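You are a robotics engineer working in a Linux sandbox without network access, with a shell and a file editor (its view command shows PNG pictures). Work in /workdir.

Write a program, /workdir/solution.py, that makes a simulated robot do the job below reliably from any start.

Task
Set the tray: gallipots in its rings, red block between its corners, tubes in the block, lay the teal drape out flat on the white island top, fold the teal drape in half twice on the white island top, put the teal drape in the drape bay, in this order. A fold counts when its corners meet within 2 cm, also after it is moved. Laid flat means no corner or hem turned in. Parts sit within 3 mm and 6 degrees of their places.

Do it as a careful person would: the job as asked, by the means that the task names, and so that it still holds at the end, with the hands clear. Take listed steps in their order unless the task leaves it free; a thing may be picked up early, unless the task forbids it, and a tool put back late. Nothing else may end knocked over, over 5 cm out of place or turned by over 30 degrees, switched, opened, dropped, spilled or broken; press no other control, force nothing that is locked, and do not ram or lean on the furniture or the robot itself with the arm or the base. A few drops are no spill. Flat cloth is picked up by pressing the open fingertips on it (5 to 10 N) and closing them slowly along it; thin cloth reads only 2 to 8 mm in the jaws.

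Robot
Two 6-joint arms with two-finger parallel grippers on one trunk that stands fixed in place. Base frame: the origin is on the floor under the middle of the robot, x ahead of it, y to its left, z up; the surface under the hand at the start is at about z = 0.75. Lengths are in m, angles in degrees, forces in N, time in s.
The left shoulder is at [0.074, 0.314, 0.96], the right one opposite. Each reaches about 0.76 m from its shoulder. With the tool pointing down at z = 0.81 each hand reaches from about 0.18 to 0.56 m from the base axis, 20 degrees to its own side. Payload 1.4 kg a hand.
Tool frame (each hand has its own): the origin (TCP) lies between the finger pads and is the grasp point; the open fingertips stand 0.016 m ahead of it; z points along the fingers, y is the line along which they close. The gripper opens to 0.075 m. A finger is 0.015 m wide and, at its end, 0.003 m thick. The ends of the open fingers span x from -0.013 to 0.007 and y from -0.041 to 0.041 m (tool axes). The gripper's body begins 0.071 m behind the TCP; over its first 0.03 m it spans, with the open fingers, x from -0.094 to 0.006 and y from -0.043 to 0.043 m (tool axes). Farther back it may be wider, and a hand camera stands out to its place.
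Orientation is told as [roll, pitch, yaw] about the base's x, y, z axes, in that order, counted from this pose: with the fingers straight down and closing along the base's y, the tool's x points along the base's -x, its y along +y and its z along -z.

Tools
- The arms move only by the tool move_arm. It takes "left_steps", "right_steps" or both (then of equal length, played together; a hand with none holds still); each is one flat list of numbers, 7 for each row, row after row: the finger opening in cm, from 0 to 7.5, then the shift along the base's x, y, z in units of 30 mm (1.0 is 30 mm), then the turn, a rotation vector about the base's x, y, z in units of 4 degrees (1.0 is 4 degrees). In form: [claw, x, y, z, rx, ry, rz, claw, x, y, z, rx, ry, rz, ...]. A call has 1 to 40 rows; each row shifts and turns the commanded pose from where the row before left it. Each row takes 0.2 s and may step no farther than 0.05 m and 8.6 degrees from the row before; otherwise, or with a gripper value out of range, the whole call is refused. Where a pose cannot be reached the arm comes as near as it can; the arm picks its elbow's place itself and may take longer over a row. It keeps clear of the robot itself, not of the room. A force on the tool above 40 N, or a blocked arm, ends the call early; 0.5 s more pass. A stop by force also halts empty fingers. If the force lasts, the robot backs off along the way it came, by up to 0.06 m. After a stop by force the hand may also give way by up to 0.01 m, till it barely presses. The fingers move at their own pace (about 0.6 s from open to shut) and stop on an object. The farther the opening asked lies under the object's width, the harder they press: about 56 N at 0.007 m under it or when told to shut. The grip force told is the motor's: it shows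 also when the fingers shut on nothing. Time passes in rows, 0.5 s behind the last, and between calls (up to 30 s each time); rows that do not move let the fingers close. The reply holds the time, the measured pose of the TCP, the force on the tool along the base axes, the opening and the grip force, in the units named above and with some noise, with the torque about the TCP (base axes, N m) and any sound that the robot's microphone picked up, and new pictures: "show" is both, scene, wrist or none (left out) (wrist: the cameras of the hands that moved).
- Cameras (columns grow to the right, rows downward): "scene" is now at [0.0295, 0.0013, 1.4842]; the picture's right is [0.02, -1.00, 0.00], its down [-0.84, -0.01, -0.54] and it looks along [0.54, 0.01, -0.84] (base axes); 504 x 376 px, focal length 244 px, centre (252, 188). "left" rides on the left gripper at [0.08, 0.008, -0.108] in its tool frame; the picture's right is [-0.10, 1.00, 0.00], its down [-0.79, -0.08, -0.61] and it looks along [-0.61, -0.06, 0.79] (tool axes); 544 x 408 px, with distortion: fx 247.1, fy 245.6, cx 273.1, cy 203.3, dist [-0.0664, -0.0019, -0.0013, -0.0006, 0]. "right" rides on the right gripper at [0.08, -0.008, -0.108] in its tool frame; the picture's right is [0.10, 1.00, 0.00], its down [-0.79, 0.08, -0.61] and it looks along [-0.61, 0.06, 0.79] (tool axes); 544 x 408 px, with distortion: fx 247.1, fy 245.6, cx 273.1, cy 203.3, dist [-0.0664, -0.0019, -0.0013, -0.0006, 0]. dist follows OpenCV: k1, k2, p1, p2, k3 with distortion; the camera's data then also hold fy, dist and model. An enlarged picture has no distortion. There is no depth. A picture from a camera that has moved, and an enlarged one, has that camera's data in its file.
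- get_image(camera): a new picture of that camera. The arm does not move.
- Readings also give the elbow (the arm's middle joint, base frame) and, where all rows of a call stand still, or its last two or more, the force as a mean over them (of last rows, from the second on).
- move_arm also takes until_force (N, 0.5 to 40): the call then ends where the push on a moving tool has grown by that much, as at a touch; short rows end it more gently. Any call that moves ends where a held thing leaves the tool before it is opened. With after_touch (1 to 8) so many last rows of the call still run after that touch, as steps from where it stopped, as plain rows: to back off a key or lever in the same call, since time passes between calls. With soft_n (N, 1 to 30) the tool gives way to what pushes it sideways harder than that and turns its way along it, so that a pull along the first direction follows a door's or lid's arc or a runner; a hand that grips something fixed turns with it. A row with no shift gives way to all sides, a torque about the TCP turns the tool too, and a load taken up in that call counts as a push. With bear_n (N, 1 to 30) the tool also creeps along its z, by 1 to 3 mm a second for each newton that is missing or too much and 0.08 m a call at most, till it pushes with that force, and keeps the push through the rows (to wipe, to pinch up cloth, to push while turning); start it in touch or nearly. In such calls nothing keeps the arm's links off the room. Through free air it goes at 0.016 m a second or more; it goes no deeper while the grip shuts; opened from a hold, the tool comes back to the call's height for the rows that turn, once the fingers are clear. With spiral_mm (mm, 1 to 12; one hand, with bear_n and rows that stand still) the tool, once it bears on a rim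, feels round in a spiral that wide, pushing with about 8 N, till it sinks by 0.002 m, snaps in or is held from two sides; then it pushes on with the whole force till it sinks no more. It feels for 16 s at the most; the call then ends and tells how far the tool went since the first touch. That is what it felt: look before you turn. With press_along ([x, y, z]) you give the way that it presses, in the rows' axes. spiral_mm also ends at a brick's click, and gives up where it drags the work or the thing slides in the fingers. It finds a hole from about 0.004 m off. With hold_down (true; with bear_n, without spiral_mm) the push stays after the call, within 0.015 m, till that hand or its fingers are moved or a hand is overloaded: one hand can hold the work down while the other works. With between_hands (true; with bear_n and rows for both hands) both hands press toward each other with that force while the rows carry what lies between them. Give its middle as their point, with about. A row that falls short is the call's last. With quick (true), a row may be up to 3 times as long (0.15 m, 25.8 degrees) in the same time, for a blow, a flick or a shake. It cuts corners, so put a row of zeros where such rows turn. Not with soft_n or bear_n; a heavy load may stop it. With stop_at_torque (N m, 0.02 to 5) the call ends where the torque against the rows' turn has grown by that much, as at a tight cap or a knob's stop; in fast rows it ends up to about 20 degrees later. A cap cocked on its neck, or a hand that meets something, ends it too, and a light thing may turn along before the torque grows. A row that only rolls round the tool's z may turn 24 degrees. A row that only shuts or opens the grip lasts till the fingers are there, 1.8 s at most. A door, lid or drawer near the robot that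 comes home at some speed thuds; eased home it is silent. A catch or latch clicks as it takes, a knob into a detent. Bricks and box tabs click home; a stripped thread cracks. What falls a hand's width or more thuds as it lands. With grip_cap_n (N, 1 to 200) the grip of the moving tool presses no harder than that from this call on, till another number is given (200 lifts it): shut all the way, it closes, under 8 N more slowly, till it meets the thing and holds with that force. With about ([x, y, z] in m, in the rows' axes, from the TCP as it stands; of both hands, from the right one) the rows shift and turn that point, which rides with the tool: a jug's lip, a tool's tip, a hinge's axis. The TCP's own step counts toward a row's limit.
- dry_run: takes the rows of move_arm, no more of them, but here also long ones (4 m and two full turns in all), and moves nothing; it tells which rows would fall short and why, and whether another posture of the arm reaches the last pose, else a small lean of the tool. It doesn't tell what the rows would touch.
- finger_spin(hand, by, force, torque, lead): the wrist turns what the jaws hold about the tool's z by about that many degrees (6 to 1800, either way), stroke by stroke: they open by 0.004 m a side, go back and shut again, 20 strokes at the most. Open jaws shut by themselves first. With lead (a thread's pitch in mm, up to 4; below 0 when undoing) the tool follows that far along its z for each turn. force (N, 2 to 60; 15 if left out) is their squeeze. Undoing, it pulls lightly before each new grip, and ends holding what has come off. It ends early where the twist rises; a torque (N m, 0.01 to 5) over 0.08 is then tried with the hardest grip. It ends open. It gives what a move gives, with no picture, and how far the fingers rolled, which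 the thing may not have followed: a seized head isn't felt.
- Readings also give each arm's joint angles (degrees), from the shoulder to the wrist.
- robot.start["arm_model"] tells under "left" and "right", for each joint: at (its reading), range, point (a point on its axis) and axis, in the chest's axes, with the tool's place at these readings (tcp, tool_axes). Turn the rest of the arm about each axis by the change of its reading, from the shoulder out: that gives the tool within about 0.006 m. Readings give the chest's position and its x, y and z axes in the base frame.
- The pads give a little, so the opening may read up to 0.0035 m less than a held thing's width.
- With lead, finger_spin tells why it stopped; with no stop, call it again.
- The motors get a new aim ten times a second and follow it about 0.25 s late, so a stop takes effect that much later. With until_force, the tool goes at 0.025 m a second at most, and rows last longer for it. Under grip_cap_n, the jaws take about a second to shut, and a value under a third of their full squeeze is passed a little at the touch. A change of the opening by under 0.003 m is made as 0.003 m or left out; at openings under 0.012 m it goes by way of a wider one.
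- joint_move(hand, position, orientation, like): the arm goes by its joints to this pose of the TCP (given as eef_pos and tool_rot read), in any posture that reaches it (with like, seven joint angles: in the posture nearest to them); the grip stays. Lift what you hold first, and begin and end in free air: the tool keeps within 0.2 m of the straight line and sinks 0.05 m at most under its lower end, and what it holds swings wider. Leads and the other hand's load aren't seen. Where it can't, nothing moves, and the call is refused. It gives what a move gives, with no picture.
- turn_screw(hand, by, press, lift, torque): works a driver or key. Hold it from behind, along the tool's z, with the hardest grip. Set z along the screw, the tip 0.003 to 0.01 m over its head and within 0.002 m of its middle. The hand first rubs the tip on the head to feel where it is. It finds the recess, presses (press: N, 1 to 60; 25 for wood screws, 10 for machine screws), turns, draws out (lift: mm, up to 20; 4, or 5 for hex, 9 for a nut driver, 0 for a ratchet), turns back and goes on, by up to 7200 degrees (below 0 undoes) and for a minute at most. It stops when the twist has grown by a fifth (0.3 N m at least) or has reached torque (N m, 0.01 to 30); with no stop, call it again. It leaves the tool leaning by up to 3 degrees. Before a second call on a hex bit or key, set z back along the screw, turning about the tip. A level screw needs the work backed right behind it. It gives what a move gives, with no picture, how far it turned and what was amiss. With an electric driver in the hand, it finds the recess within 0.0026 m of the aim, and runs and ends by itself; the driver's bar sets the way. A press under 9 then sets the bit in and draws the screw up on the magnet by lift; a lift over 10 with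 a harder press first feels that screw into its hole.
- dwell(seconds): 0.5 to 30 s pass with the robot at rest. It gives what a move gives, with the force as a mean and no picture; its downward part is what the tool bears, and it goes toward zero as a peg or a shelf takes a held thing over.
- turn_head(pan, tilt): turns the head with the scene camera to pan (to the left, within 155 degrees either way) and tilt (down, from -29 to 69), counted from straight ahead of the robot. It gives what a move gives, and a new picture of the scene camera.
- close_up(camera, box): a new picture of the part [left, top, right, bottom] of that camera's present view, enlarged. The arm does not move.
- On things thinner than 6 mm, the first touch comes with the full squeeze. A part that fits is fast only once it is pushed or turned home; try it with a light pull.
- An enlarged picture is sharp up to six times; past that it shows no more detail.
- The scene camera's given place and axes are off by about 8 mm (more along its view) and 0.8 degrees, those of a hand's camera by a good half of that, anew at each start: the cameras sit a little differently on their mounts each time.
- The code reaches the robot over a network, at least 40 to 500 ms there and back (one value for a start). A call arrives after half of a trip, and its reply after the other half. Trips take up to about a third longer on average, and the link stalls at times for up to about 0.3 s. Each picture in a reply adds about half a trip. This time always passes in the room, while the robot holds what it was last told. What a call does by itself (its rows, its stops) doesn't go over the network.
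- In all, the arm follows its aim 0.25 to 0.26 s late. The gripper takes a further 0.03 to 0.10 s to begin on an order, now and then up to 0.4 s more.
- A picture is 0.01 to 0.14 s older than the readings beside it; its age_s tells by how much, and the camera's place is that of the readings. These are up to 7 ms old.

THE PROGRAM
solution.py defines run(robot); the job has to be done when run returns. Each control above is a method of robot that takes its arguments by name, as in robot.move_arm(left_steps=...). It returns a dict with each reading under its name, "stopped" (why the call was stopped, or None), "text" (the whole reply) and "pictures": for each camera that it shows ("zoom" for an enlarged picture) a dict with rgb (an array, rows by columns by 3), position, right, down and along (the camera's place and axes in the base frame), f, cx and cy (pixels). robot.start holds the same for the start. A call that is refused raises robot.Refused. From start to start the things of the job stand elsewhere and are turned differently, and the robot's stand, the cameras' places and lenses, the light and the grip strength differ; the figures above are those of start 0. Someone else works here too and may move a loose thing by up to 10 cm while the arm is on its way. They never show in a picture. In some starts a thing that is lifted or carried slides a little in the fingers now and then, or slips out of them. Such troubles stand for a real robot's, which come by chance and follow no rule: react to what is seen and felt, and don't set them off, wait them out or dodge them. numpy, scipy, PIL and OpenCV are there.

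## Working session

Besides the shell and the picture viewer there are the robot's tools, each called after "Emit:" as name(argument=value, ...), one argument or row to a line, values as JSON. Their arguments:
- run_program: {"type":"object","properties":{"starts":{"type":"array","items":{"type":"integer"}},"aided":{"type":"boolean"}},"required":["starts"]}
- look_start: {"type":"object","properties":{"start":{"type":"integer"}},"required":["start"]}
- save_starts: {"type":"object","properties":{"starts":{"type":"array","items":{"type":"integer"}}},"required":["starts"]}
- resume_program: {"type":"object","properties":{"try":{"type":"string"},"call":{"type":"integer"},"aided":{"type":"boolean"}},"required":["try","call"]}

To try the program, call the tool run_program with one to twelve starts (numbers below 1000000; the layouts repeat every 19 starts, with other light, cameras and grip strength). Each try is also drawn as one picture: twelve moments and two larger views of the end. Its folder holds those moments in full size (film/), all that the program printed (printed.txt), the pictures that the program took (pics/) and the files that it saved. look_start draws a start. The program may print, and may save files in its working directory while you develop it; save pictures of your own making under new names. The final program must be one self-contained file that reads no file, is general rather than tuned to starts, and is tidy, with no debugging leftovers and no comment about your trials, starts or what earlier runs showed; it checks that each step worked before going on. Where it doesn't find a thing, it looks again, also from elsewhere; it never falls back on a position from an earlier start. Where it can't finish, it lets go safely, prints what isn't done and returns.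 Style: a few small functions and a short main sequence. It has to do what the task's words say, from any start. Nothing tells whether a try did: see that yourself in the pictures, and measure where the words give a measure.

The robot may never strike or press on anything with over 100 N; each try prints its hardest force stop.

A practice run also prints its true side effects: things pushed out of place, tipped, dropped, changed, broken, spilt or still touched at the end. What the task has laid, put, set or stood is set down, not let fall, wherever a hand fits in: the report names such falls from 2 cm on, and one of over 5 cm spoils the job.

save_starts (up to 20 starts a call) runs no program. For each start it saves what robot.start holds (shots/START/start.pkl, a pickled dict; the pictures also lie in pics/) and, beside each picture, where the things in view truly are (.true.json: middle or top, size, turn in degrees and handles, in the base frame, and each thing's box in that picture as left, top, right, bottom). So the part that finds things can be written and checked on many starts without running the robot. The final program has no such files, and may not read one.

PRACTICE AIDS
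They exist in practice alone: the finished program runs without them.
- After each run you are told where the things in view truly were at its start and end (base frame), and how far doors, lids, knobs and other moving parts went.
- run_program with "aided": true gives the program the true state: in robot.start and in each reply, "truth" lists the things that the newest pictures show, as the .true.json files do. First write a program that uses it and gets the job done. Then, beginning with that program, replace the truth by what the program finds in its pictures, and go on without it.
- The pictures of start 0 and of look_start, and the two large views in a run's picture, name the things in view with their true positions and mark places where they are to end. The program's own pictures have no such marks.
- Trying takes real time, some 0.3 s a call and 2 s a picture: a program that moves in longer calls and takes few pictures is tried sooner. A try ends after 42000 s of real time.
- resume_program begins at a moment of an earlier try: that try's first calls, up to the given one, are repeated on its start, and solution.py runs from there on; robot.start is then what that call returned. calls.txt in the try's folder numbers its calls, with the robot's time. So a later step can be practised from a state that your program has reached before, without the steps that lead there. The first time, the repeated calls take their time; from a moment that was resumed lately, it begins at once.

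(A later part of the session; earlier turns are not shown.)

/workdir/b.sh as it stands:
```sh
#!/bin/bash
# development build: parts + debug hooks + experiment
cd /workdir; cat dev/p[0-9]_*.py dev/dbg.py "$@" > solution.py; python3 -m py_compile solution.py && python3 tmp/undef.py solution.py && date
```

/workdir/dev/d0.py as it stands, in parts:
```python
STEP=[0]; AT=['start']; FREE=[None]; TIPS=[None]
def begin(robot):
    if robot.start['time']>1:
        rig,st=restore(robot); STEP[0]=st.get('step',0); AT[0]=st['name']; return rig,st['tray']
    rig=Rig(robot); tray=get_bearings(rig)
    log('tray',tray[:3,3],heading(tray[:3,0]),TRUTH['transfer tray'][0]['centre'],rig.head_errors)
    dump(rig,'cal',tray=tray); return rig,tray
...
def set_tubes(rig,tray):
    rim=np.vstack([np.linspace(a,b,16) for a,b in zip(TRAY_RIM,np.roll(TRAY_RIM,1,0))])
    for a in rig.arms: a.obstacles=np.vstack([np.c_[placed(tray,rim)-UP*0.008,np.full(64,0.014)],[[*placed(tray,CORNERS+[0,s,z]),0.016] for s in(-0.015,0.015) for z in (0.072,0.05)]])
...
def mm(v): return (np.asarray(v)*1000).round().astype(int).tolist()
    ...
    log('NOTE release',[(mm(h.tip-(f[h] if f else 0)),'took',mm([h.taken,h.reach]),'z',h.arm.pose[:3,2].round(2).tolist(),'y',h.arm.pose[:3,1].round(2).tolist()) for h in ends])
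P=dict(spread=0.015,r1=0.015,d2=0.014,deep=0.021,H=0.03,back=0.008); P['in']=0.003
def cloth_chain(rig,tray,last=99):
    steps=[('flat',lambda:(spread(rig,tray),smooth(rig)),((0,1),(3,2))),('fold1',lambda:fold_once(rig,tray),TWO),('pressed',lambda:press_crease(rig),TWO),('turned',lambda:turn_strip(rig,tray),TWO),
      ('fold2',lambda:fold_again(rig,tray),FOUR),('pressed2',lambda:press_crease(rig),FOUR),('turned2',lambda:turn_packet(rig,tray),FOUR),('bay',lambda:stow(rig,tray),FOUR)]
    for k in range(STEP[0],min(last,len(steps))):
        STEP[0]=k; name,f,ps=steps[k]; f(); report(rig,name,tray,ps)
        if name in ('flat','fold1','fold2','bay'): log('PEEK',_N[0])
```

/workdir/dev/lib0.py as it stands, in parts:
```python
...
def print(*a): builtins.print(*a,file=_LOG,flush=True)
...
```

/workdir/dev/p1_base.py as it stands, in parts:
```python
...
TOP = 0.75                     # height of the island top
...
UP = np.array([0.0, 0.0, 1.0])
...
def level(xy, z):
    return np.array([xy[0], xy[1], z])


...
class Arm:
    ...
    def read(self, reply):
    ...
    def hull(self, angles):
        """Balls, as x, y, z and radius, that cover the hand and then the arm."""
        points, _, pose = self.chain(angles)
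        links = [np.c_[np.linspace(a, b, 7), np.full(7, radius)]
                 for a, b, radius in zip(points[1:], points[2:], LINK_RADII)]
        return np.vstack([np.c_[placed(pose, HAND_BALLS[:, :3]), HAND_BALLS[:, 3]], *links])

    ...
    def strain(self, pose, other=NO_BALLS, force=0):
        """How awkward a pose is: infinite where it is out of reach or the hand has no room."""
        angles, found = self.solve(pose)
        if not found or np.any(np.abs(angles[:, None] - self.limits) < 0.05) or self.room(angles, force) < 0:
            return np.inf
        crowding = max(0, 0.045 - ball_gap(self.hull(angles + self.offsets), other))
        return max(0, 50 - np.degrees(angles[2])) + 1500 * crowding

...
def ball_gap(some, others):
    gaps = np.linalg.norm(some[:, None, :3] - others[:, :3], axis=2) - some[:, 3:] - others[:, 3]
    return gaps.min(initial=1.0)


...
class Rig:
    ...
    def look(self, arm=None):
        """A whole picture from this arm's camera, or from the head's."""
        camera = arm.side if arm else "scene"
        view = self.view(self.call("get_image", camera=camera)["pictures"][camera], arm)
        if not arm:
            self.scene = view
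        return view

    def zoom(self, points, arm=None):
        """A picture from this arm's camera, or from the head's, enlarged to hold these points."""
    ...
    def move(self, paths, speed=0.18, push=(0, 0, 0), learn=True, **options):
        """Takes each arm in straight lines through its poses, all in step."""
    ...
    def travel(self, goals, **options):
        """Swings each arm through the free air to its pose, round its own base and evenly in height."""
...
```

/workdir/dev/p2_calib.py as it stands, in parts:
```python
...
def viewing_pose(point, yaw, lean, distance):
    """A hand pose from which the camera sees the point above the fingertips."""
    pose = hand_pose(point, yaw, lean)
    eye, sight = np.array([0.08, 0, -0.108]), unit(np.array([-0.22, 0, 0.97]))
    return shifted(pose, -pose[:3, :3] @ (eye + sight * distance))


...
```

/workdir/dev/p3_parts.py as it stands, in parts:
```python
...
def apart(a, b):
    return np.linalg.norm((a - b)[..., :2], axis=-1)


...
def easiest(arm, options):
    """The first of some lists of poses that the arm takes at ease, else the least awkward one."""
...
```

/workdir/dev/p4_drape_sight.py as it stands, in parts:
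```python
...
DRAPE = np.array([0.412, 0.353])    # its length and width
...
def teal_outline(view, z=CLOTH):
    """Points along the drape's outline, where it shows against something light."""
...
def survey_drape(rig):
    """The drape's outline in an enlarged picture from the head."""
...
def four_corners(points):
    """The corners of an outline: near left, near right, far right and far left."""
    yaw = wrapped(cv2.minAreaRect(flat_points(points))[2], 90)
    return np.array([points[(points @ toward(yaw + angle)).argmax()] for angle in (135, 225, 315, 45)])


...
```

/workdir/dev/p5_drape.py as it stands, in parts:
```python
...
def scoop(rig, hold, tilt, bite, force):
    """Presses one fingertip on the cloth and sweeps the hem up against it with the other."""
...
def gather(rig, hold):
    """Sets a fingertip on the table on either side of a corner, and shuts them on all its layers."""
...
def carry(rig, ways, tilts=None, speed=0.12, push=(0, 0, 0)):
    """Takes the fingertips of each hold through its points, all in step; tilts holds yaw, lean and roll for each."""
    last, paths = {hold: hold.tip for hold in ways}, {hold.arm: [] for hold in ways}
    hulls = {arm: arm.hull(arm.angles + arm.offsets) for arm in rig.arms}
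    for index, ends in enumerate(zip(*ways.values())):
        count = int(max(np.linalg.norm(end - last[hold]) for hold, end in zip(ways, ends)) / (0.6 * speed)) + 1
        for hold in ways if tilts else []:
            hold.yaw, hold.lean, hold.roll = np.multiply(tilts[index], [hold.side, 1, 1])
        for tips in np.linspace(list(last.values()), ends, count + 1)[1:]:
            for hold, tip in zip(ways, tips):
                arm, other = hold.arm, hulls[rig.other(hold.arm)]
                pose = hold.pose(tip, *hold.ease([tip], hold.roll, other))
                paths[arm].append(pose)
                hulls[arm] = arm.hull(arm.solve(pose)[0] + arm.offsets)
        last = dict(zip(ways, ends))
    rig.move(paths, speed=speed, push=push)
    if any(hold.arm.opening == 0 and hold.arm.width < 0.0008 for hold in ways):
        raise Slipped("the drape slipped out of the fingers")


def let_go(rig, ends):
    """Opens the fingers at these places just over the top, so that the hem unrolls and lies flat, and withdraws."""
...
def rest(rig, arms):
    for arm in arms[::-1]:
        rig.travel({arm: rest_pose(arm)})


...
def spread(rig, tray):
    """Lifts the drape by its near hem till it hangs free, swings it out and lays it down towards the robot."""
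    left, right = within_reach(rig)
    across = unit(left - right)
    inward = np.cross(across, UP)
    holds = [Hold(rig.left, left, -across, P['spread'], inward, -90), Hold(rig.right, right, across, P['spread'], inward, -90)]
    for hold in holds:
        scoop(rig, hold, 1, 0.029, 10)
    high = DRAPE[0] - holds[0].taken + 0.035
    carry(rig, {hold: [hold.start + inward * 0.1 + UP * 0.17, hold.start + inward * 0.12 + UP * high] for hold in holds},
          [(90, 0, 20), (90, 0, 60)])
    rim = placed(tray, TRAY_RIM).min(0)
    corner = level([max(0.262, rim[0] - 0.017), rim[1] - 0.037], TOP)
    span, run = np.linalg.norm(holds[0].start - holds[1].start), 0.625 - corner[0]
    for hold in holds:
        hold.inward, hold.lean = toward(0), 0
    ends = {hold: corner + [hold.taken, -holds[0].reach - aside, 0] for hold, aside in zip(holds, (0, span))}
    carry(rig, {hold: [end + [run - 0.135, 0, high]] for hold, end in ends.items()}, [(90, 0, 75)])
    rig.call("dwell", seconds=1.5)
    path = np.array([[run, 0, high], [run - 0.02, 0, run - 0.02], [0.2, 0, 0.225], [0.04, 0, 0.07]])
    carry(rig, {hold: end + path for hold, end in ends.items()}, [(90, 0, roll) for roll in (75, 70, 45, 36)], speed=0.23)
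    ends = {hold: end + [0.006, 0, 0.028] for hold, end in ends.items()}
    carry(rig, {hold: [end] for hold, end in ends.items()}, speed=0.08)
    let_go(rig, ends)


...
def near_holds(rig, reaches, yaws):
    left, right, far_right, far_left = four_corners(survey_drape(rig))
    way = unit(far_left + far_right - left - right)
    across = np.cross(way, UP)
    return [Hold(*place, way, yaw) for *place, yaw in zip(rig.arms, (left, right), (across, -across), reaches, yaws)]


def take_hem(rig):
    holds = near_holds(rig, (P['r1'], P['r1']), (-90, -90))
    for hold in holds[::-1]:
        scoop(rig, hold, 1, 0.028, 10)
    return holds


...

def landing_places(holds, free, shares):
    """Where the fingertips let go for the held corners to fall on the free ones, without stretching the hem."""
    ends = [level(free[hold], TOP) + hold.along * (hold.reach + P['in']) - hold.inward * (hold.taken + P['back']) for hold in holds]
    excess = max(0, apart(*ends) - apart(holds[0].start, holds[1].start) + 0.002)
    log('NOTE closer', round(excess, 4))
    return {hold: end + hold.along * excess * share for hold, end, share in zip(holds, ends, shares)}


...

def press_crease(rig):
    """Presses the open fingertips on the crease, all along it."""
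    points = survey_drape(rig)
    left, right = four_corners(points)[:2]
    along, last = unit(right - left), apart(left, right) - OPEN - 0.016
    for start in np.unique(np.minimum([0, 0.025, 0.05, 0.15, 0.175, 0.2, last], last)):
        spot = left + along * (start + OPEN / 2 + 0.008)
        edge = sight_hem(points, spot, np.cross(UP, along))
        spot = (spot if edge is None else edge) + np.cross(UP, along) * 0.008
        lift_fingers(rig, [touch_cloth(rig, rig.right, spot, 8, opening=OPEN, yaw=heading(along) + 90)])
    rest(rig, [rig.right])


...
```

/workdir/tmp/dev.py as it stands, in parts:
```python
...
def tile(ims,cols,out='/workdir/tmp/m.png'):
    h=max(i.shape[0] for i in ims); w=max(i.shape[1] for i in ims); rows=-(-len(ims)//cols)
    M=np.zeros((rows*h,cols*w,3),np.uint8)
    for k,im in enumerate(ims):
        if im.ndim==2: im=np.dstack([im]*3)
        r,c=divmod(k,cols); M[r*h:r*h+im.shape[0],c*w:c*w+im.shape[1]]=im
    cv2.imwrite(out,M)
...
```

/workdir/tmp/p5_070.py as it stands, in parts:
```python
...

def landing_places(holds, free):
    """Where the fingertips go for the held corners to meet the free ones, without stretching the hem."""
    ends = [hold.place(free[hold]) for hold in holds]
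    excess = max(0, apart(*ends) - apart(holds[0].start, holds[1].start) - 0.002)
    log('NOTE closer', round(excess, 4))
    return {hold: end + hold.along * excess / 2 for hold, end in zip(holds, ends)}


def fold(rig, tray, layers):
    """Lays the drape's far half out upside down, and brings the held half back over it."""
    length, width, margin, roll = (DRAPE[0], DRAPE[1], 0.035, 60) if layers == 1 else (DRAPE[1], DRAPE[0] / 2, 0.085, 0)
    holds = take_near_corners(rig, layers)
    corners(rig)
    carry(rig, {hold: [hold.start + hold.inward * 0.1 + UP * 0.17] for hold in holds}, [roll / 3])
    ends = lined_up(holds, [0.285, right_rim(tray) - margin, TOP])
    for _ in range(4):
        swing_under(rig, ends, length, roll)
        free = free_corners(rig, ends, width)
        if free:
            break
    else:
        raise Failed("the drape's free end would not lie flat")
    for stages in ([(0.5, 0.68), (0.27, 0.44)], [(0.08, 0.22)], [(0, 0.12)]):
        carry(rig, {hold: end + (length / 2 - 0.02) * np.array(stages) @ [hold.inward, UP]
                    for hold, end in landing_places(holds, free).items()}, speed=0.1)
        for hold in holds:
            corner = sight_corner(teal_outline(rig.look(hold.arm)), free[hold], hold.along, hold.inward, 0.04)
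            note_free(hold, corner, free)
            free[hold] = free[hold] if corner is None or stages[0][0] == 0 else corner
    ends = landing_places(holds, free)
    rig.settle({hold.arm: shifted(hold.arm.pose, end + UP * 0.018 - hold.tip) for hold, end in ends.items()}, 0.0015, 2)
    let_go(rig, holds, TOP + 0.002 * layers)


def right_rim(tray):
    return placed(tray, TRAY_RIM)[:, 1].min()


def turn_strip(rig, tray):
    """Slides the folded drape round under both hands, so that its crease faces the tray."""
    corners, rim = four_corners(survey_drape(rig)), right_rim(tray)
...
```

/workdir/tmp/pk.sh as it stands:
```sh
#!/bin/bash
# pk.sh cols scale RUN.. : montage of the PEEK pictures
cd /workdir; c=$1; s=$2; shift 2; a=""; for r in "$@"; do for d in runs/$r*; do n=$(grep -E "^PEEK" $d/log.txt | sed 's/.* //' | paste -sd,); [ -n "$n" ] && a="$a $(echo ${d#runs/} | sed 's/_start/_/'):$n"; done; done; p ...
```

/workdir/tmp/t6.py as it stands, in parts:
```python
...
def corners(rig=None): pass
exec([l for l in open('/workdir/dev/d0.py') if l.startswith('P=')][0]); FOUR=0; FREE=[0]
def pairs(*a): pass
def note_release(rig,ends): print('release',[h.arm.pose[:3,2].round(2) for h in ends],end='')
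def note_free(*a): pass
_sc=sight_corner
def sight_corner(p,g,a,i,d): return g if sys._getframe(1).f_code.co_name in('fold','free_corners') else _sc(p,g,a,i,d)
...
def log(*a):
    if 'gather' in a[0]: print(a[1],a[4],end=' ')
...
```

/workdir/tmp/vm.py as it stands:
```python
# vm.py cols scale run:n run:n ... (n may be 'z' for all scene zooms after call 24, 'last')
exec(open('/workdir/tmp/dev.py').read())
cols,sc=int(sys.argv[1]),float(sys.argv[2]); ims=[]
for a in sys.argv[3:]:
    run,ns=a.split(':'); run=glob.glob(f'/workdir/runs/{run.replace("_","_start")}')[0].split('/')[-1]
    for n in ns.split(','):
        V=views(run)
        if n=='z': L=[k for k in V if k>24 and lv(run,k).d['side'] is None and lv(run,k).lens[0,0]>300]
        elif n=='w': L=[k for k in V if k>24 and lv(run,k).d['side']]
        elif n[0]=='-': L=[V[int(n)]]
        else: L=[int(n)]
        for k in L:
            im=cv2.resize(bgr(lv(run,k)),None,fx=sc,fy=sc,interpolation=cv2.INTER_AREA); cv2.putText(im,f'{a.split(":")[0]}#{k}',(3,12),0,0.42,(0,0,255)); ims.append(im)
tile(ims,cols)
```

```bash
cd /workdir && sed -n '/DUMP turned at/,/DUMP fold2/p' runs/077_start11/log.txt | sed -E 's/err \[[^]]*\]\[[^]]*\] F\[[^]]*\]//g' | cut -c1-170 | sed -n '17,50p' | grep -v "free"; grep -B2 "NOTE turned " runs/077_start11/log.txt | cut -c1-150;  python3 tmp/vm.py 4 0.7 077_11:138,157,160,163
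```

```text
#153 move_arm t=286.5 | l n=7 at [ 0.31   -0.0098  0.7639]  w=0.064 g=0.1 
#154 move_arm t=290.2 | l n=7 at [ 0.3113 -0.0106  0.764 ]  w=0.003 g=55.6 
NOTE key gather l 0.003 lean 18 [17. 14.]
#155 move_arm t=291.3 | l n=2 at [ 0.3142 -0.0136  0.7791]  w=0.003 g=55.9 
NOTE clearance 0.018
#156 move_arm t=295.7 cpu=1.3 | l n=30 at [ 0.2973 -0.0203  0.8507]  w=0.003 g=56.4 | r n=30 at [ 0.3154 -0.1692  0.8456]  w=0.003 g=56.2  right hand out of reach, approa
#157 get_image t=None {'camera': 'right'} taken
#158 get_image t=None {'camera': 'left'} taken
NOTE closer 0
NOTE clearance 0.018
#159 move_arm t=297.6 | l n=3 at [ 0.3386 -0.0218  0.8124]  w=0.003 g=56.1 | r n=3 at [ 0.3401 -0.1618  0.8646]  w=0.003 g=55.9 
#160 get_image t=None {'camera': 'right'} taken
#161 get_image t=None {'camera': 'left'} taken
NOTE closer 0
NOTE clearance 0.022
#162 move_arm t=299.4 | l n=3 at [ 0.3619 -0.0152  0.834 ]  w=0.003 g=55.8 | r n=3 at [ 0.3687 -0.1605  0.8377]  w=0.003 g=56.0 
#163 get_image t=None {'camera': 'right'} taken
#164 get_image t=None {'camera': 'left'} taken
NOTE closer 0
#165 move_arm t=302.4 | l n=9 at [ 0.3987 -0.013   0.798 ]  w=0.0029 g=56.3 | r n=9 at [ 0.4137 -0.1514  0.8003]  w=0.0029 g=56.2 
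#166 move_arm t=303.3 | l n=1 at [ 0.3844 -0.0074  0.7981]  w=0.0029 g=55.8 | r n=1 at [ 0.4121 -0.1503  0.7992]  w=0.0029 g=56.7 
#167 move_arm t=304.2 | l n=1 at [ 0.3852 -0.0077  0.7979]  w=0.0029 g=55.9 | r n=1 at [ 0.4133 -0.1516  0.7964]  w=0.0029 g=55.5 
#168 get_image t=None {'camera': 'scene'} taken
DRAPE [[615, -139, 754], [416, -148, 795], [403, -139, 809], [618, -124, 751]] {'top_z': 0.809, 'lies_open': 0.36}
NOTE release [([-20, -26, 34], 'took', [15, 15], 'z', [-0.36, -0.52, -0.77], 'y', [-0.77, 0.63, -0.06]), ([-25, 27, 32], 'took', [15, 15], 'z', [-0.38, 0.45, -0.81], 'y',
#169 move_arm t=305.9 | l n=3 at [0.3833 0.0122 0.7903]  w=0.0598 g=0.1 | r n=3 at [ 0.4154 -0.1751  0.7884]  w=0.0598 g=0.0 
#170 move_arm t=307.4 | l n=4 at [0.3801 0.0256 0.8677]  w=0.0598 g=0.1 | r n=4 at [ 0.4091 -0.1887  0.8523]  w=0.0598 g=0.1 
#171 move_arm t=310.9 | r n=14 at [ 0.1659 -0.5437  0.933 ]  w=0.0598 g=0.0 
NOTE sides [203, 338, 202, 360]
DRAPE [[666, -144, 752], [339, -169, 764], [333, -181, 751], [671, -129, 751]] {'top_z': 0.767, 'lies_open': 0.49}
NOTE turned [[-5, -15, 1], [6, 12, 13]] max 18
```

View /workdir/tmp/m.png

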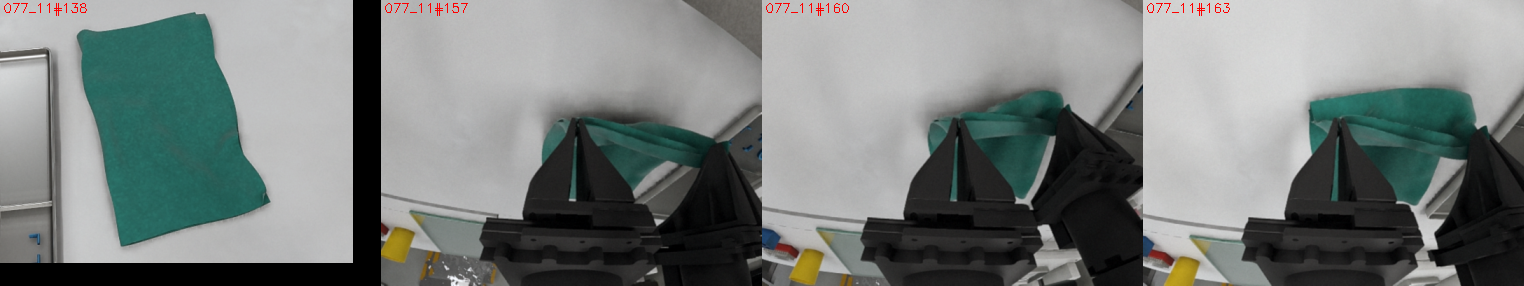

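```bash
cd /workdir && grep -h "out of reach" runs/07[57]_*/log.txt | sed -E 's/.*g=[0-9.]+ //' | cut -c1-330; grep -h "left the tool" runs/077_start11/log.txt | sed -E 's/.*g=[0-9.]+ //' | cut -c1-200 | head -2
```

```text
 right hand out of reach, approached as far as the arm can: row 12 (row 12: the arm would meet the other arm; short by 0.004 m and 5.0 degrees)
 right hand out of reach, approached as far as the arm can: row 11 (row 11: the arm would meet the other arm; short by 0.004 m and 7.0 degrees)
 stopped in row 5 (right hand): the held thing left the tool; the commanded pose is now the measured one
 stopped in row 7 (right hand): the held thing left the tool; the commanded pose is now the measured one
```

```bash
cd /workdir && for s in 2 3 10 11 14; do echo -n "$s: "; sed -n '/DUMP flat at/,/DUMP fold1/p' runs/077_start$s/log.txt | grep -E "NOTE (free|release|fold1|sides)|DRAPE" | sed -E "s/NOTE //; s/, 'y', \[[^]]*\]//g; s/, / /g; s/\{.*//; s/free right/R/; s/free left/L/" | tr '\n' ';'; echo; done; python3 tmp/vm.py 3 1.2 077_2:95,128 077_3:131
```

```text
2: R ([20 -7] [4 -2]);L ([11 9] [14 -2]);R ([3 -1] [7 -3]);L ([0 3] [14 0]);R ([1 0] [8 -3]);L ([1 0] [15 0]);DRAPE [[429 -63 795] [423 -396 788] [456 -404 751] [469 -49 751]] ;release [([-36 -18 28] 'took' [27 12] 'z' [0.3 -0.01 -0.95]) ([-33 25 26] 'took' [26 16] 'z' [-0.3 0.02 -0.95])];sides [356 208 358 193];DRAPE [[477 -62 751] [458 -407 756] [456 -404 751] [469 -49 751]] ;fold1 [[8 -13 0] [2 -3 5]] max 15;
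3: R ([13 -11] [-35 7]);L ([26 9] [-18 3]);R ([5 -2] [-31 5]);L ([-1 1] [-18 5]);R ([2 2] [-29 7]);L ([6 0] [-12 5]);DRAPE [[477 31 792] [468 -298 782] [507 -306 751] [517 47 751]] ;release [([-36 -24 26] 'took' [26 16] 'z' [0.09 0.01 -1.0]) ([-35 19 27] 'took' [25 13] 'z' [-0.39 0.0 -0.92])];sides [360 199 347 203];DRAPE [[528 41 751] [518 -310 754] [507 -306 751] [517 47 751]] ;fold1 [[11 -6 0] [11 -4 3]] max 12;
10: R ([21 -4] [-19 -14]);L ([8 12] [-9 -10]);R ([4 0] [-15 -14]);L ([5 2] [-4 -8]);R ([0 1] [-15 -13]);L ([1 1] [-4 -7]);DRAPE [[475 -37 778] [493 -372 790] [525 -382 751] [510 -28 751]] ;release [([-36 -19 27] 'took' [27 9] 'z' [0.41 0.01 -0.91]) ([-32 21 30] 'took' [25 14] 'z' [-0.2 -0.0 -0.98])];sides [357 210 352 206];DRAPE [[519 -34 759] [528 -384 759] [525 -382 751] [510 -27 751]] ;fold1 [[9 -7 8] [3 -2 8]] max 13;
11: R ([26 3] [-9 -4]);L ([0 4] [3 -7]);R ([4 0] [-4 -4]);L ([2 2] [5 -5]);R ([2 -1] [-3 -5]);L ([0 1] [5 -5]);DRAPE [[432 61 793] [451 -264 776] [486 -281 751] [464 74 752]] ;release [([-34 -21 27] 'took' [26 15] 'z' [-0.11 -0.0 -0.99]) ([-32 21 25] 'took' [25 17] 'z' [-0.3 -0.01 -0.95])];sides [363 193 350 204];DRAPE [[473 69 756] [481 -270 764] [486 -281 751] [464 74 752]] ;fold1 [[9 -5 4] [-5 11 13]] max 17;
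14: R ([7 -3] [-17 5]);L ([24 13] [1 3]);R ([4 0] [-12 5]);L ([1 4] [2 6]);R ([3 0] [-9 5]);L ([-3 -1] [-1 5]);DRAPE [[433 -110 796] [438 -437 785] [474 -445 751] [471 -91 751]] ;release [([-33 -22 32] 'took' [27 10] 'z' [0.41 -0.1 -0.91]) ([-34 24 26] 'took' [26 15] 'z' [-0.3 -0.0 -0.96])];sides [355 208 357 190];DRAPE [[473 -103 758] [477 -448 755] [474 -445 751] [471 -91 751]] ;fold1 [[2 -12 7] [3 -3 4]] max 14;
```

View /workdir/tmp/m.png

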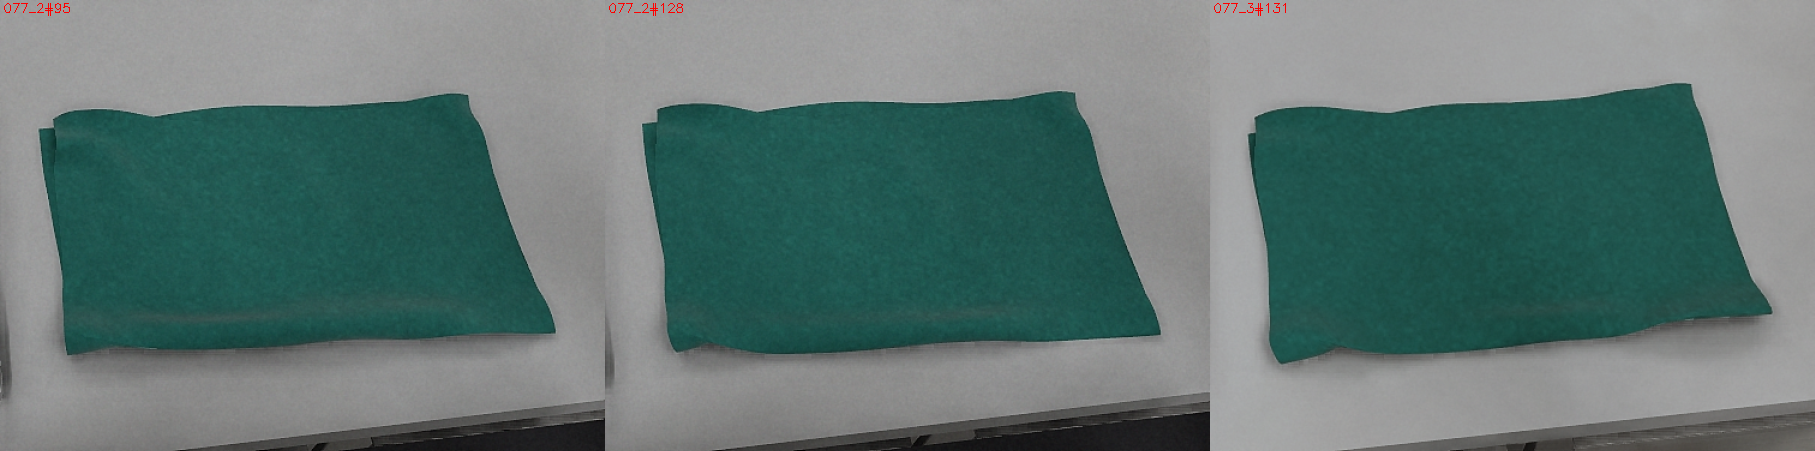

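```bash
cd /workdir && sed -n '/DUMP cal at/,/DUMP flat/p' runs/077_start0/log.txt | sed -E 's/err \[[^]]*\]\[[^]]*\] F\[[^]]*\]//g' | cut -c1-150 | sed -n '14,42p'; ls runs/077_start0/film runs/075_start0/film; python3 - <<'E'
exec(open('/workdir/tmp/dev.py').read())
fs=sorted(glob.glob('runs/075_start0/film/*'))
ims=[cv2.imread(f) for f in fs[4:10]]; print(ims[0].shape)
tile([cv2.resize(i,None,fx=560/i.shape[1],fy=560/i.shape[1]) for i in ims],3)
E
```

```text
NOTE scoop left 0.0023 taken 0.0274 reach 0.0176
#32 move_arm t=74.7 | r n=12 at [ 0.3031 -0.4133  0.8358]  w=0.0371 g=0.1 
#33 get_image t=None {'camera': 'right'} taken
#34 move_arm t=76.5 | r n=4 at [ 0.2816 -0.4061  0.7775]  w=0.0371 g=0.1 
#35 move_arm t=78.5 | r n=7 at [ 0.279  -0.4035  0.7604]  w=0.0371 g=0.1 
NOTE press right 0.0041 lean 0 off -0.0038 J3 137
#36 move_arm t=79.4 | r n=1 at [ 0.2871 -0.4085  0.7802]  w=0.0371 g=0.1 
#37 move_arm t=81.5 | r n=7 at [ 0.2789 -0.4079  0.764 ]  w=0.0371 g=0.2 
NOTE press right 0.0005 lean 0 off -0.0026 J3 138
#38 move_arm t=83.4 | r n=6 at [ 0.287  -0.4081  0.7676]  w=0.007 g=27.8 
#39 move_arm t=85.0 | r n=2 at [ 0.2958 -0.4115  0.7798]  w=0.002 g=55.6 
NOTE scoop right 0.002 taken 0.0264 reach 0.0141
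#40 move_arm t=91.4 | l n=26 at [ 0.4918 -0.1359  1.1649]  w=0.0023 g=9.6 | r n=26 at [ 0.4033 -0.4337  1.1748]  w=0.002 g=56.0 
#41 move_arm t=94.0 | l n=9 at [ 0.5005 -0.004   1.1745]  w=0.0023 g=8.9 | r n=9 at [ 0.5002 -0.3165  1.1713]  w=0.002 g=55.6 
#42 dwell t=96.2 {'seconds': 1.5}
#43 move_arm t=101.8 | l n=22 at [ 0.3197 -0.0035  0.833 ]  w=0.002 g=8.0 | r n=22 at [ 0.3231 -0.319   0.8372]  w=0.002 g=55.7 
#44 move_arm t=103.4 | l n=4 at [ 0.2877 -0.0012  0.7923]  w=0.002 g=8.2 | r n=4 at [ 0.2873 -0.3159  0.7926]  w=0.002 g=56.5 
#45 move_arm t=104.3 | l n=1 at [ 0.2887 -0.0007  0.7923]  w=0.002 g=7.9 
#46 move_arm t=105.2 | l n=1 at [ 0.2878 -0.0018  0.7913]  w=0.002 g=8.3 
#47 get_image t=None {'camera': 'scene'} taken
DRAPE [[280, 7, 792], [299, -324, 778], [659, -255, 753], [687, -11, 751]] {'top_z': 0.792, 'lies_open': 0.84}
NOTE release [([294, -2, 777], 'took', [27, 18], 'z', [0.41, 0.0, -0.91], 'y', [0.91, -0.0, 0.41]), ([293, -316, 778], 'took', [26, 14], 'z', [0.41, 0
#48 move_arm t=106.9 | l n=3 at [ 0.2868 -0.0013  0.791 ]  w=0.0601 g=0.2 | r n=3 at [ 0.2854 -0.3158  0.7905]  w=0.0597 g=0.0 
#49 move_arm t=108.5 | l n=4 at [ 0.2848 -0.0017  0.8707]  w=0.0601 g=0.0 | r n=4 at [ 0.2841 -0.3186  0.8716]  w=0.0597 g=0.1 
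#50 move_arm t=111.6 | r n=12 at [ 0.1712 -0.5281  0.94  ]  w=0.0597 g=0.1 
#51 move_arm t=117.6 | l n=26 at [0.1681 0.5291 0.9407]  w=0.0601 g=0.0 
#52 turn_head t=118.8 {'pan': -6, 'tilt': 58}
#53 close_up t=None {'camera': 'scene', 'box': [212, 138, 369, 256]}
#54 move_arm t=120.1 | r n=1 at [ 0.171  -0.5304  0.94  ]  w=0.0597 g=0.0 
runs/075_start0/film:
00_0s.png
01_11s.png
02_25s.png
03_50s.png
04_61s.png
05_72s.png
06_82s.png
07_103s.png
08_117s.png
09_140s.png
10_142s.png
11_155s.png

runs/077_start0/film:
00_0s.png
01_38s.png
02_79s.png
03_118s.png
04_151s.png
05_188s.png
06_262s.png
07_324s.png
08_389s.png
09_427s.png
10_444s.png
11_469s.png
(400, 640, 3)
```

View /workdir/tmp/m.png

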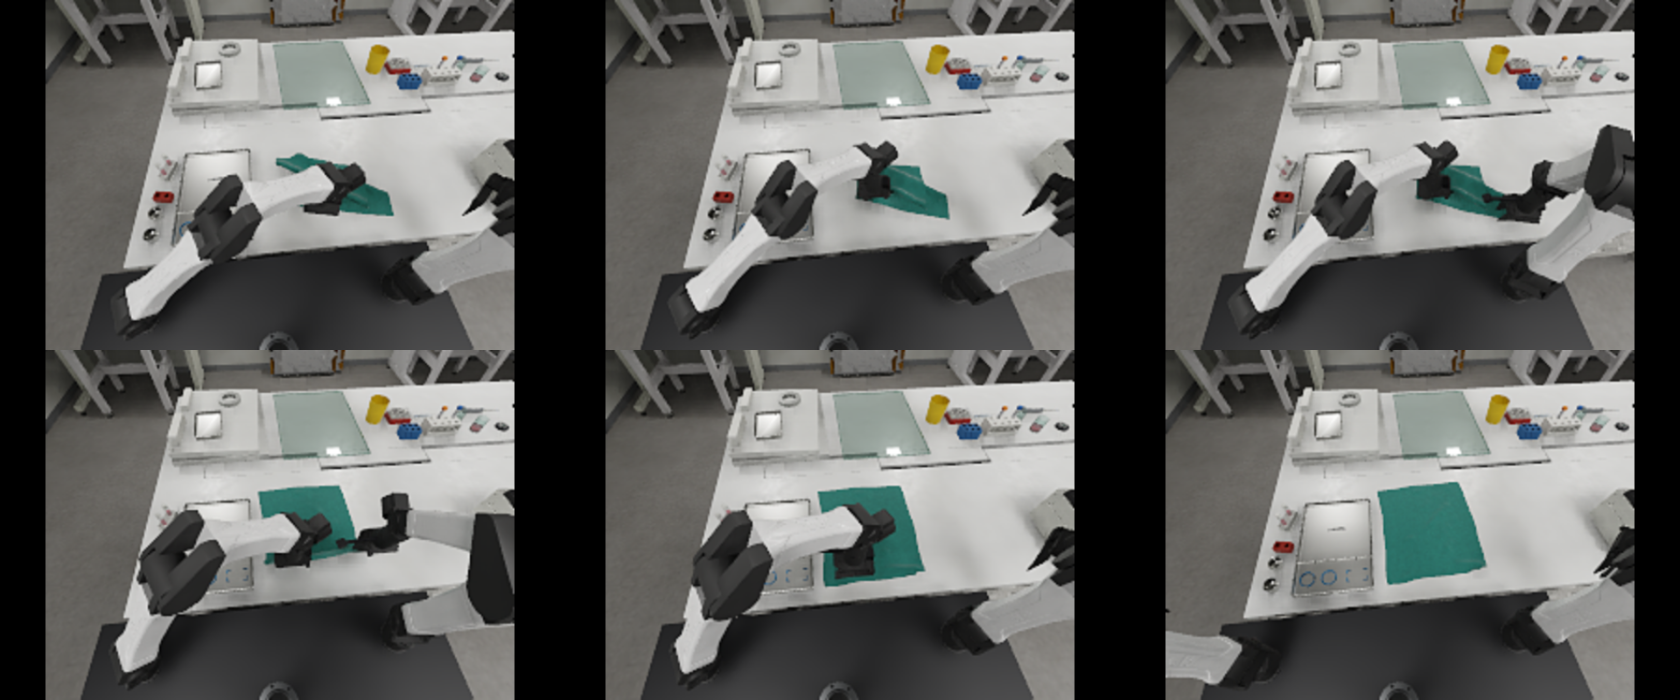

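```bash
cd /workdir && python3 - <<'E'
p='dev/p1_base.py'; s=open(p).read()
s=s.replace("""        crowding = max(0, 0.045 - ball_gap(self.hull(angles + self.offsets), other))
        return max(0, 50 - np.degrees(angles[2])) + 1500 * crowding""","""        crowding = max(0, 0.045 - ball_gap(self.hull(angles + self.offsets), other))
        return max(0, 50 - np.degrees(angles[2])) + 3000 * crowding""")
open(p,'w').write(s)
p='dev/p5_drape.py'; s=open(p).read()
s=s.replace("""        for hold in ways if tilts else []:
            hold.yaw, hold.lean, hold.roll = np.multiply(tilts[index], [hold.side, 1, 1])
""","""        for hold, tilt in zip(ways, np.broadcast_to(tilts[index], (2, 3)) if tilts else []):
            hold.yaw, hold.lean, hold.roll = tilt * [hold.side, 1, 1]
""")
s=s.replace("""    rig.move(paths, speed=speed, push=push)
    if any(""","""    if rig.move(paths, speed=speed, push=push) or any(""")
s=s.replace("span, run = np.linalg.norm(holds[0].start - holds[1].start), 0.625","span, run = DRAPE[1] + 0.006 - holds[0].reach - holds[1].reach, 0.625")
a=s.index("def landing_places"); b=s.index("def press_crease")
s=s[:a]+'''def landing_places(holds, free):
    """Where the fingertips let go for the held corners to fall on the free ones, without stretching the hem."""
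    left, right = (level(free[hold], TOP) + hold.along * (hold.reach + hold.lead[0])
                   - hold.inward * (hold.taken + hold.lead[1]) for hold in holds)
    excess = max(0, apart(left, right) - apart(holds[0].start, holds[1].start) + 0.002)
    log('NOTE closer', round(excess, 4))
    return dict(zip(holds, (left + holds[0].along * excess / 2, right + holds[1].along * excess / 2)))


def fold(rig, holds, length, far, tilts):
    """Lifts the held corners till the far ones are drawn within reach, and turns them over onto those."""
    way, near = holds[0].inward, np.mean([hold.corner[0] for hold in holds])
    taken = np.mean([hold.taken for hold in holds])
    ahead, half, high = 0.25 - near - taken, length / 2 - 0.018 - taken, length + 0.325 - taken - far
    rise = np.outer([0, ahead, ahead, ahead + 0.03], way) + np.outer([0.06, half, high, half], UP)
    carry(rig, {hold: hold.start + hold.along * 0.003 + rise for hold in holds}, tilts[:4])
    free, seen = {hold: hold.corner + way * (far - near) for hold in holds}, set()
    for stages in ([], [(0.5, 0.7)], [(0.27, 0.5)]):
        if stages:
            carry(rig, {hold: end + half * np.array(stages) @ [-way, UP]
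                        for hold, end in landing_places(holds, free).items()}, speed=0.1)
        stage_note(rig, holds)
        for hold in holds[::-1]:
            corner = sight_corner(teal_outline(rig.look(hold.arm)), free[hold], hold.along, -way, 0.06)
            note_free(hold, corner, free)
            if corner is not None:
                for other in set(holds) - seen - {hold}:
                    free[other] = free[other] + corner - free[hold]
                free[hold] = corner
                seen.add(hold)
    ends = {hold: end + UP * P['H'] for hold, end in landing_places(holds, free).items()}
    carry(rig, {hold: [end + (UP - way) * 0.02, end] for hold, end in ends.items()}, tilts[4:], 0.08)
    FREE[0] = free
    stage_note(rig, holds)
    let_go(rig, ends)


def fold_once(rig, tray):
    holds = left, right = take_hem(rig)
    left.lead, right.lead = (-0.002, 0.016), (0.014, 0.01)
    far = max(0.46, tray[0, 3] + 0.145)
    fold(rig, holds, DRAPE[0], far, [(90, 0, roll) for roll in (0, 0, 0, 0, -18, -30)])


def fold_again(rig, tray):
    holds = left, right = near_holds(rig, (0.03, P['r2']), (-90, P['yaw']))
    left.lean = right.lean = 30
    if P['yaw'] == 90:
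        scoop(rig, right, 5, 0.036, 20)
        right.lead, tilts = (0.006, 0.008), [(90, 24, roll) for roll in (0, 0, 0, 0, -18, -30)]
    else:
        gather(rig, right)
        right.lead, tilts = (0.003, 0.006), [(45, 18, 0), (30, 0, 0), (30, 0, 0), (45, 12, 0), (-25, -30, 0), (-45, -36, 0)]
    stage_note(rig, holds)
    scoop(rig, left, 2, 0.03, 12)
    left.lead = (0.004, 0.012)
    fold(rig, holds, DRAPE[1], 0.47, [((90, 24, roll), tilt) for roll, tilt in zip((0, 0, 0, 0, -18, -30), tilts)])


'''+s[b:]
open(p,'w').write(s)
p='dev/d0.py'; s=open(p).read()
s=s.replace("P=dict(spread=0.015,","P=dict(yaw=90,r2=0.018,spread=0.015,")
s+='''def stage_note(rig,holds):
    if STEP[0]!=4: return
    c=corners(rig); log('NOTE key BC',mm(c[1]-c[2]),'AD',mm(c[0]-c[3])[:2])
    p=rig.right.point; r=0.06; log('PEEKW',rig.zoom(p+np.array([[r,r,0],[-r,-r,0],[r,-r,-r],[-r,r,-r]]),rig.right).n)
def side_look(rig,p,yaw=90,r=0.08):
    a=rig.right; pose,=easiest(a,([viewing_pose(p,yaw+dy,lean,0.17)] for dy in (0,-15,-30,-45,-60) for lean in (45,35,25)))
    rig.travel({a:pose}); log('PEEK',rig.zoom(p+np.array([[r,0,0],[-r,0,0],[0,0,0.03],[0,-0.03,0]]),a).n); rest(rig,[a])
LAYOUTS={0: [0.434, -0.245], 1: [0.413, -0.225], 2: [0.353, -0.274], 3: [0.429, -0.178], 4: [0.443, -0.259], 5: [0.461, -0.187], 6: [0.432, -0.176], 7: [0.428, -0.198], 8: [0.418, -0.247], 9: [0.462, -0.344], 10: [0.485, -0.261], 11: [0.469, -0.171], 12: [0.436, -0.18], 13: [0.36, -0.146], 14: [0.379, -0.332], 15: [0.414, -0.339], 16: [0.407, -0.274], 17: [0.376, -0.252], 18: [0.411, -0.253]}
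def layout(robot):
    c=np.array([t for t in robot.start['truth'] if t['name']=='teal drape'][0]['centre'][:2])
    return min(LAYOUTS,key=lambda k:np.linalg.norm(c-LAYOUTS[k]))
'''
open(p,'w').write(s)
E
cat > dev/e31.py <<'E'
@guarded
def run(robot):
    if layout(robot) in (2,3,9,0): P.update(yaw=45,r2=0.016)
    rig,tray=begin(robot); set_tubes(rig,tray); cloth_chain(rig,tray,5)
    c=four_corners(survey_drape(rig)); side_look(rig,(c[1]+c[2])/2,r=0.1)
E
sed -i 's/grep -E "^PEEK"/grep -E "^PEEK$W "/' tmp/pk.sh
./b.sh dev/d0.py dev/e31.py; sed -i 's/^def note_free(\*a): pass/def note_free(*a): pass\ndef stage_note(*a): pass\nimport os; P.update(eval(os.environ.get("PP","{}")))/' tmp/t6.py; python3 tmp/t6.py fold1 fold2 | cut -c1-150; PP="dict(yaw=45,r2=.016)" python3 tmp/t6.py fold2 | cut -c1-150
```

```text
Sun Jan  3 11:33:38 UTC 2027

 036_start14 (0.428, 0.08)
release [array([ 0.41, -0.  , -0.91]), array([-0.31, -0.  , -0.95])]   fold1 ok 3.4s
release [array([ 0.19, -0.41, -0.89]), array([-0.37,  0.41, -0.83])]   fold2 ok 2.0s

 036_start5 (0.478, 0.13)
release [array([ 0.31,  0.  , -0.95]), array([-0.31, -0.  , -0.95])]   fold1 ok 2.5s
release [array([-0.  , -0.41, -0.91]), array([-0.37,  0.41, -0.83])]   fold2 ok 1.7s

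 036_start17 (0.428, 0.23)
release [array([-0.21, -0.  , -0.98]), array([-0.41,  0.  , -0.91])]   fold1 ok 1.4s
release [array([-0.28, -0.41, -0.87]), array([-0.37,  0.41, -0.83])]   fold2 ok 1.4s

 036_start5 (0.478, 0.23)
release [array([-0.1 , -0.  , -0.99]), array([-0.31,  0.  , -0.95])]   fold1 ok 1.5s
release [array([-0.28, -0.41, -0.87]), array([-0.37,  0.41, -0.83])]   fold2 ok 1.8s

 036_start14 (0.428, 0.08)
r 42 release [array([ 0.19, -0.41, -0.89]), array([-0.24,  0.42, -0.88])]   fold2 ok 3.9s

 036_start5 (0.478, 0.13)
r 42 release [array([-0.  , -0.41, -0.91]), array([-0.24,  0.42, -0.88])]   fold2 ok 1.9s

 036_start17 (0.428, 0.23)
r 36 release [array([-0.28, -0.41, -0.87]), array([-0.33,  0.42, -0.85])]   fold2 ok 1.8s

 036_start5 (0.478, 0.23)
r 42 release [array([-0.28, -0.41, -0.87]), array([-0.33,  0.42, -0.85])]   fold2 ok 1.3s
```

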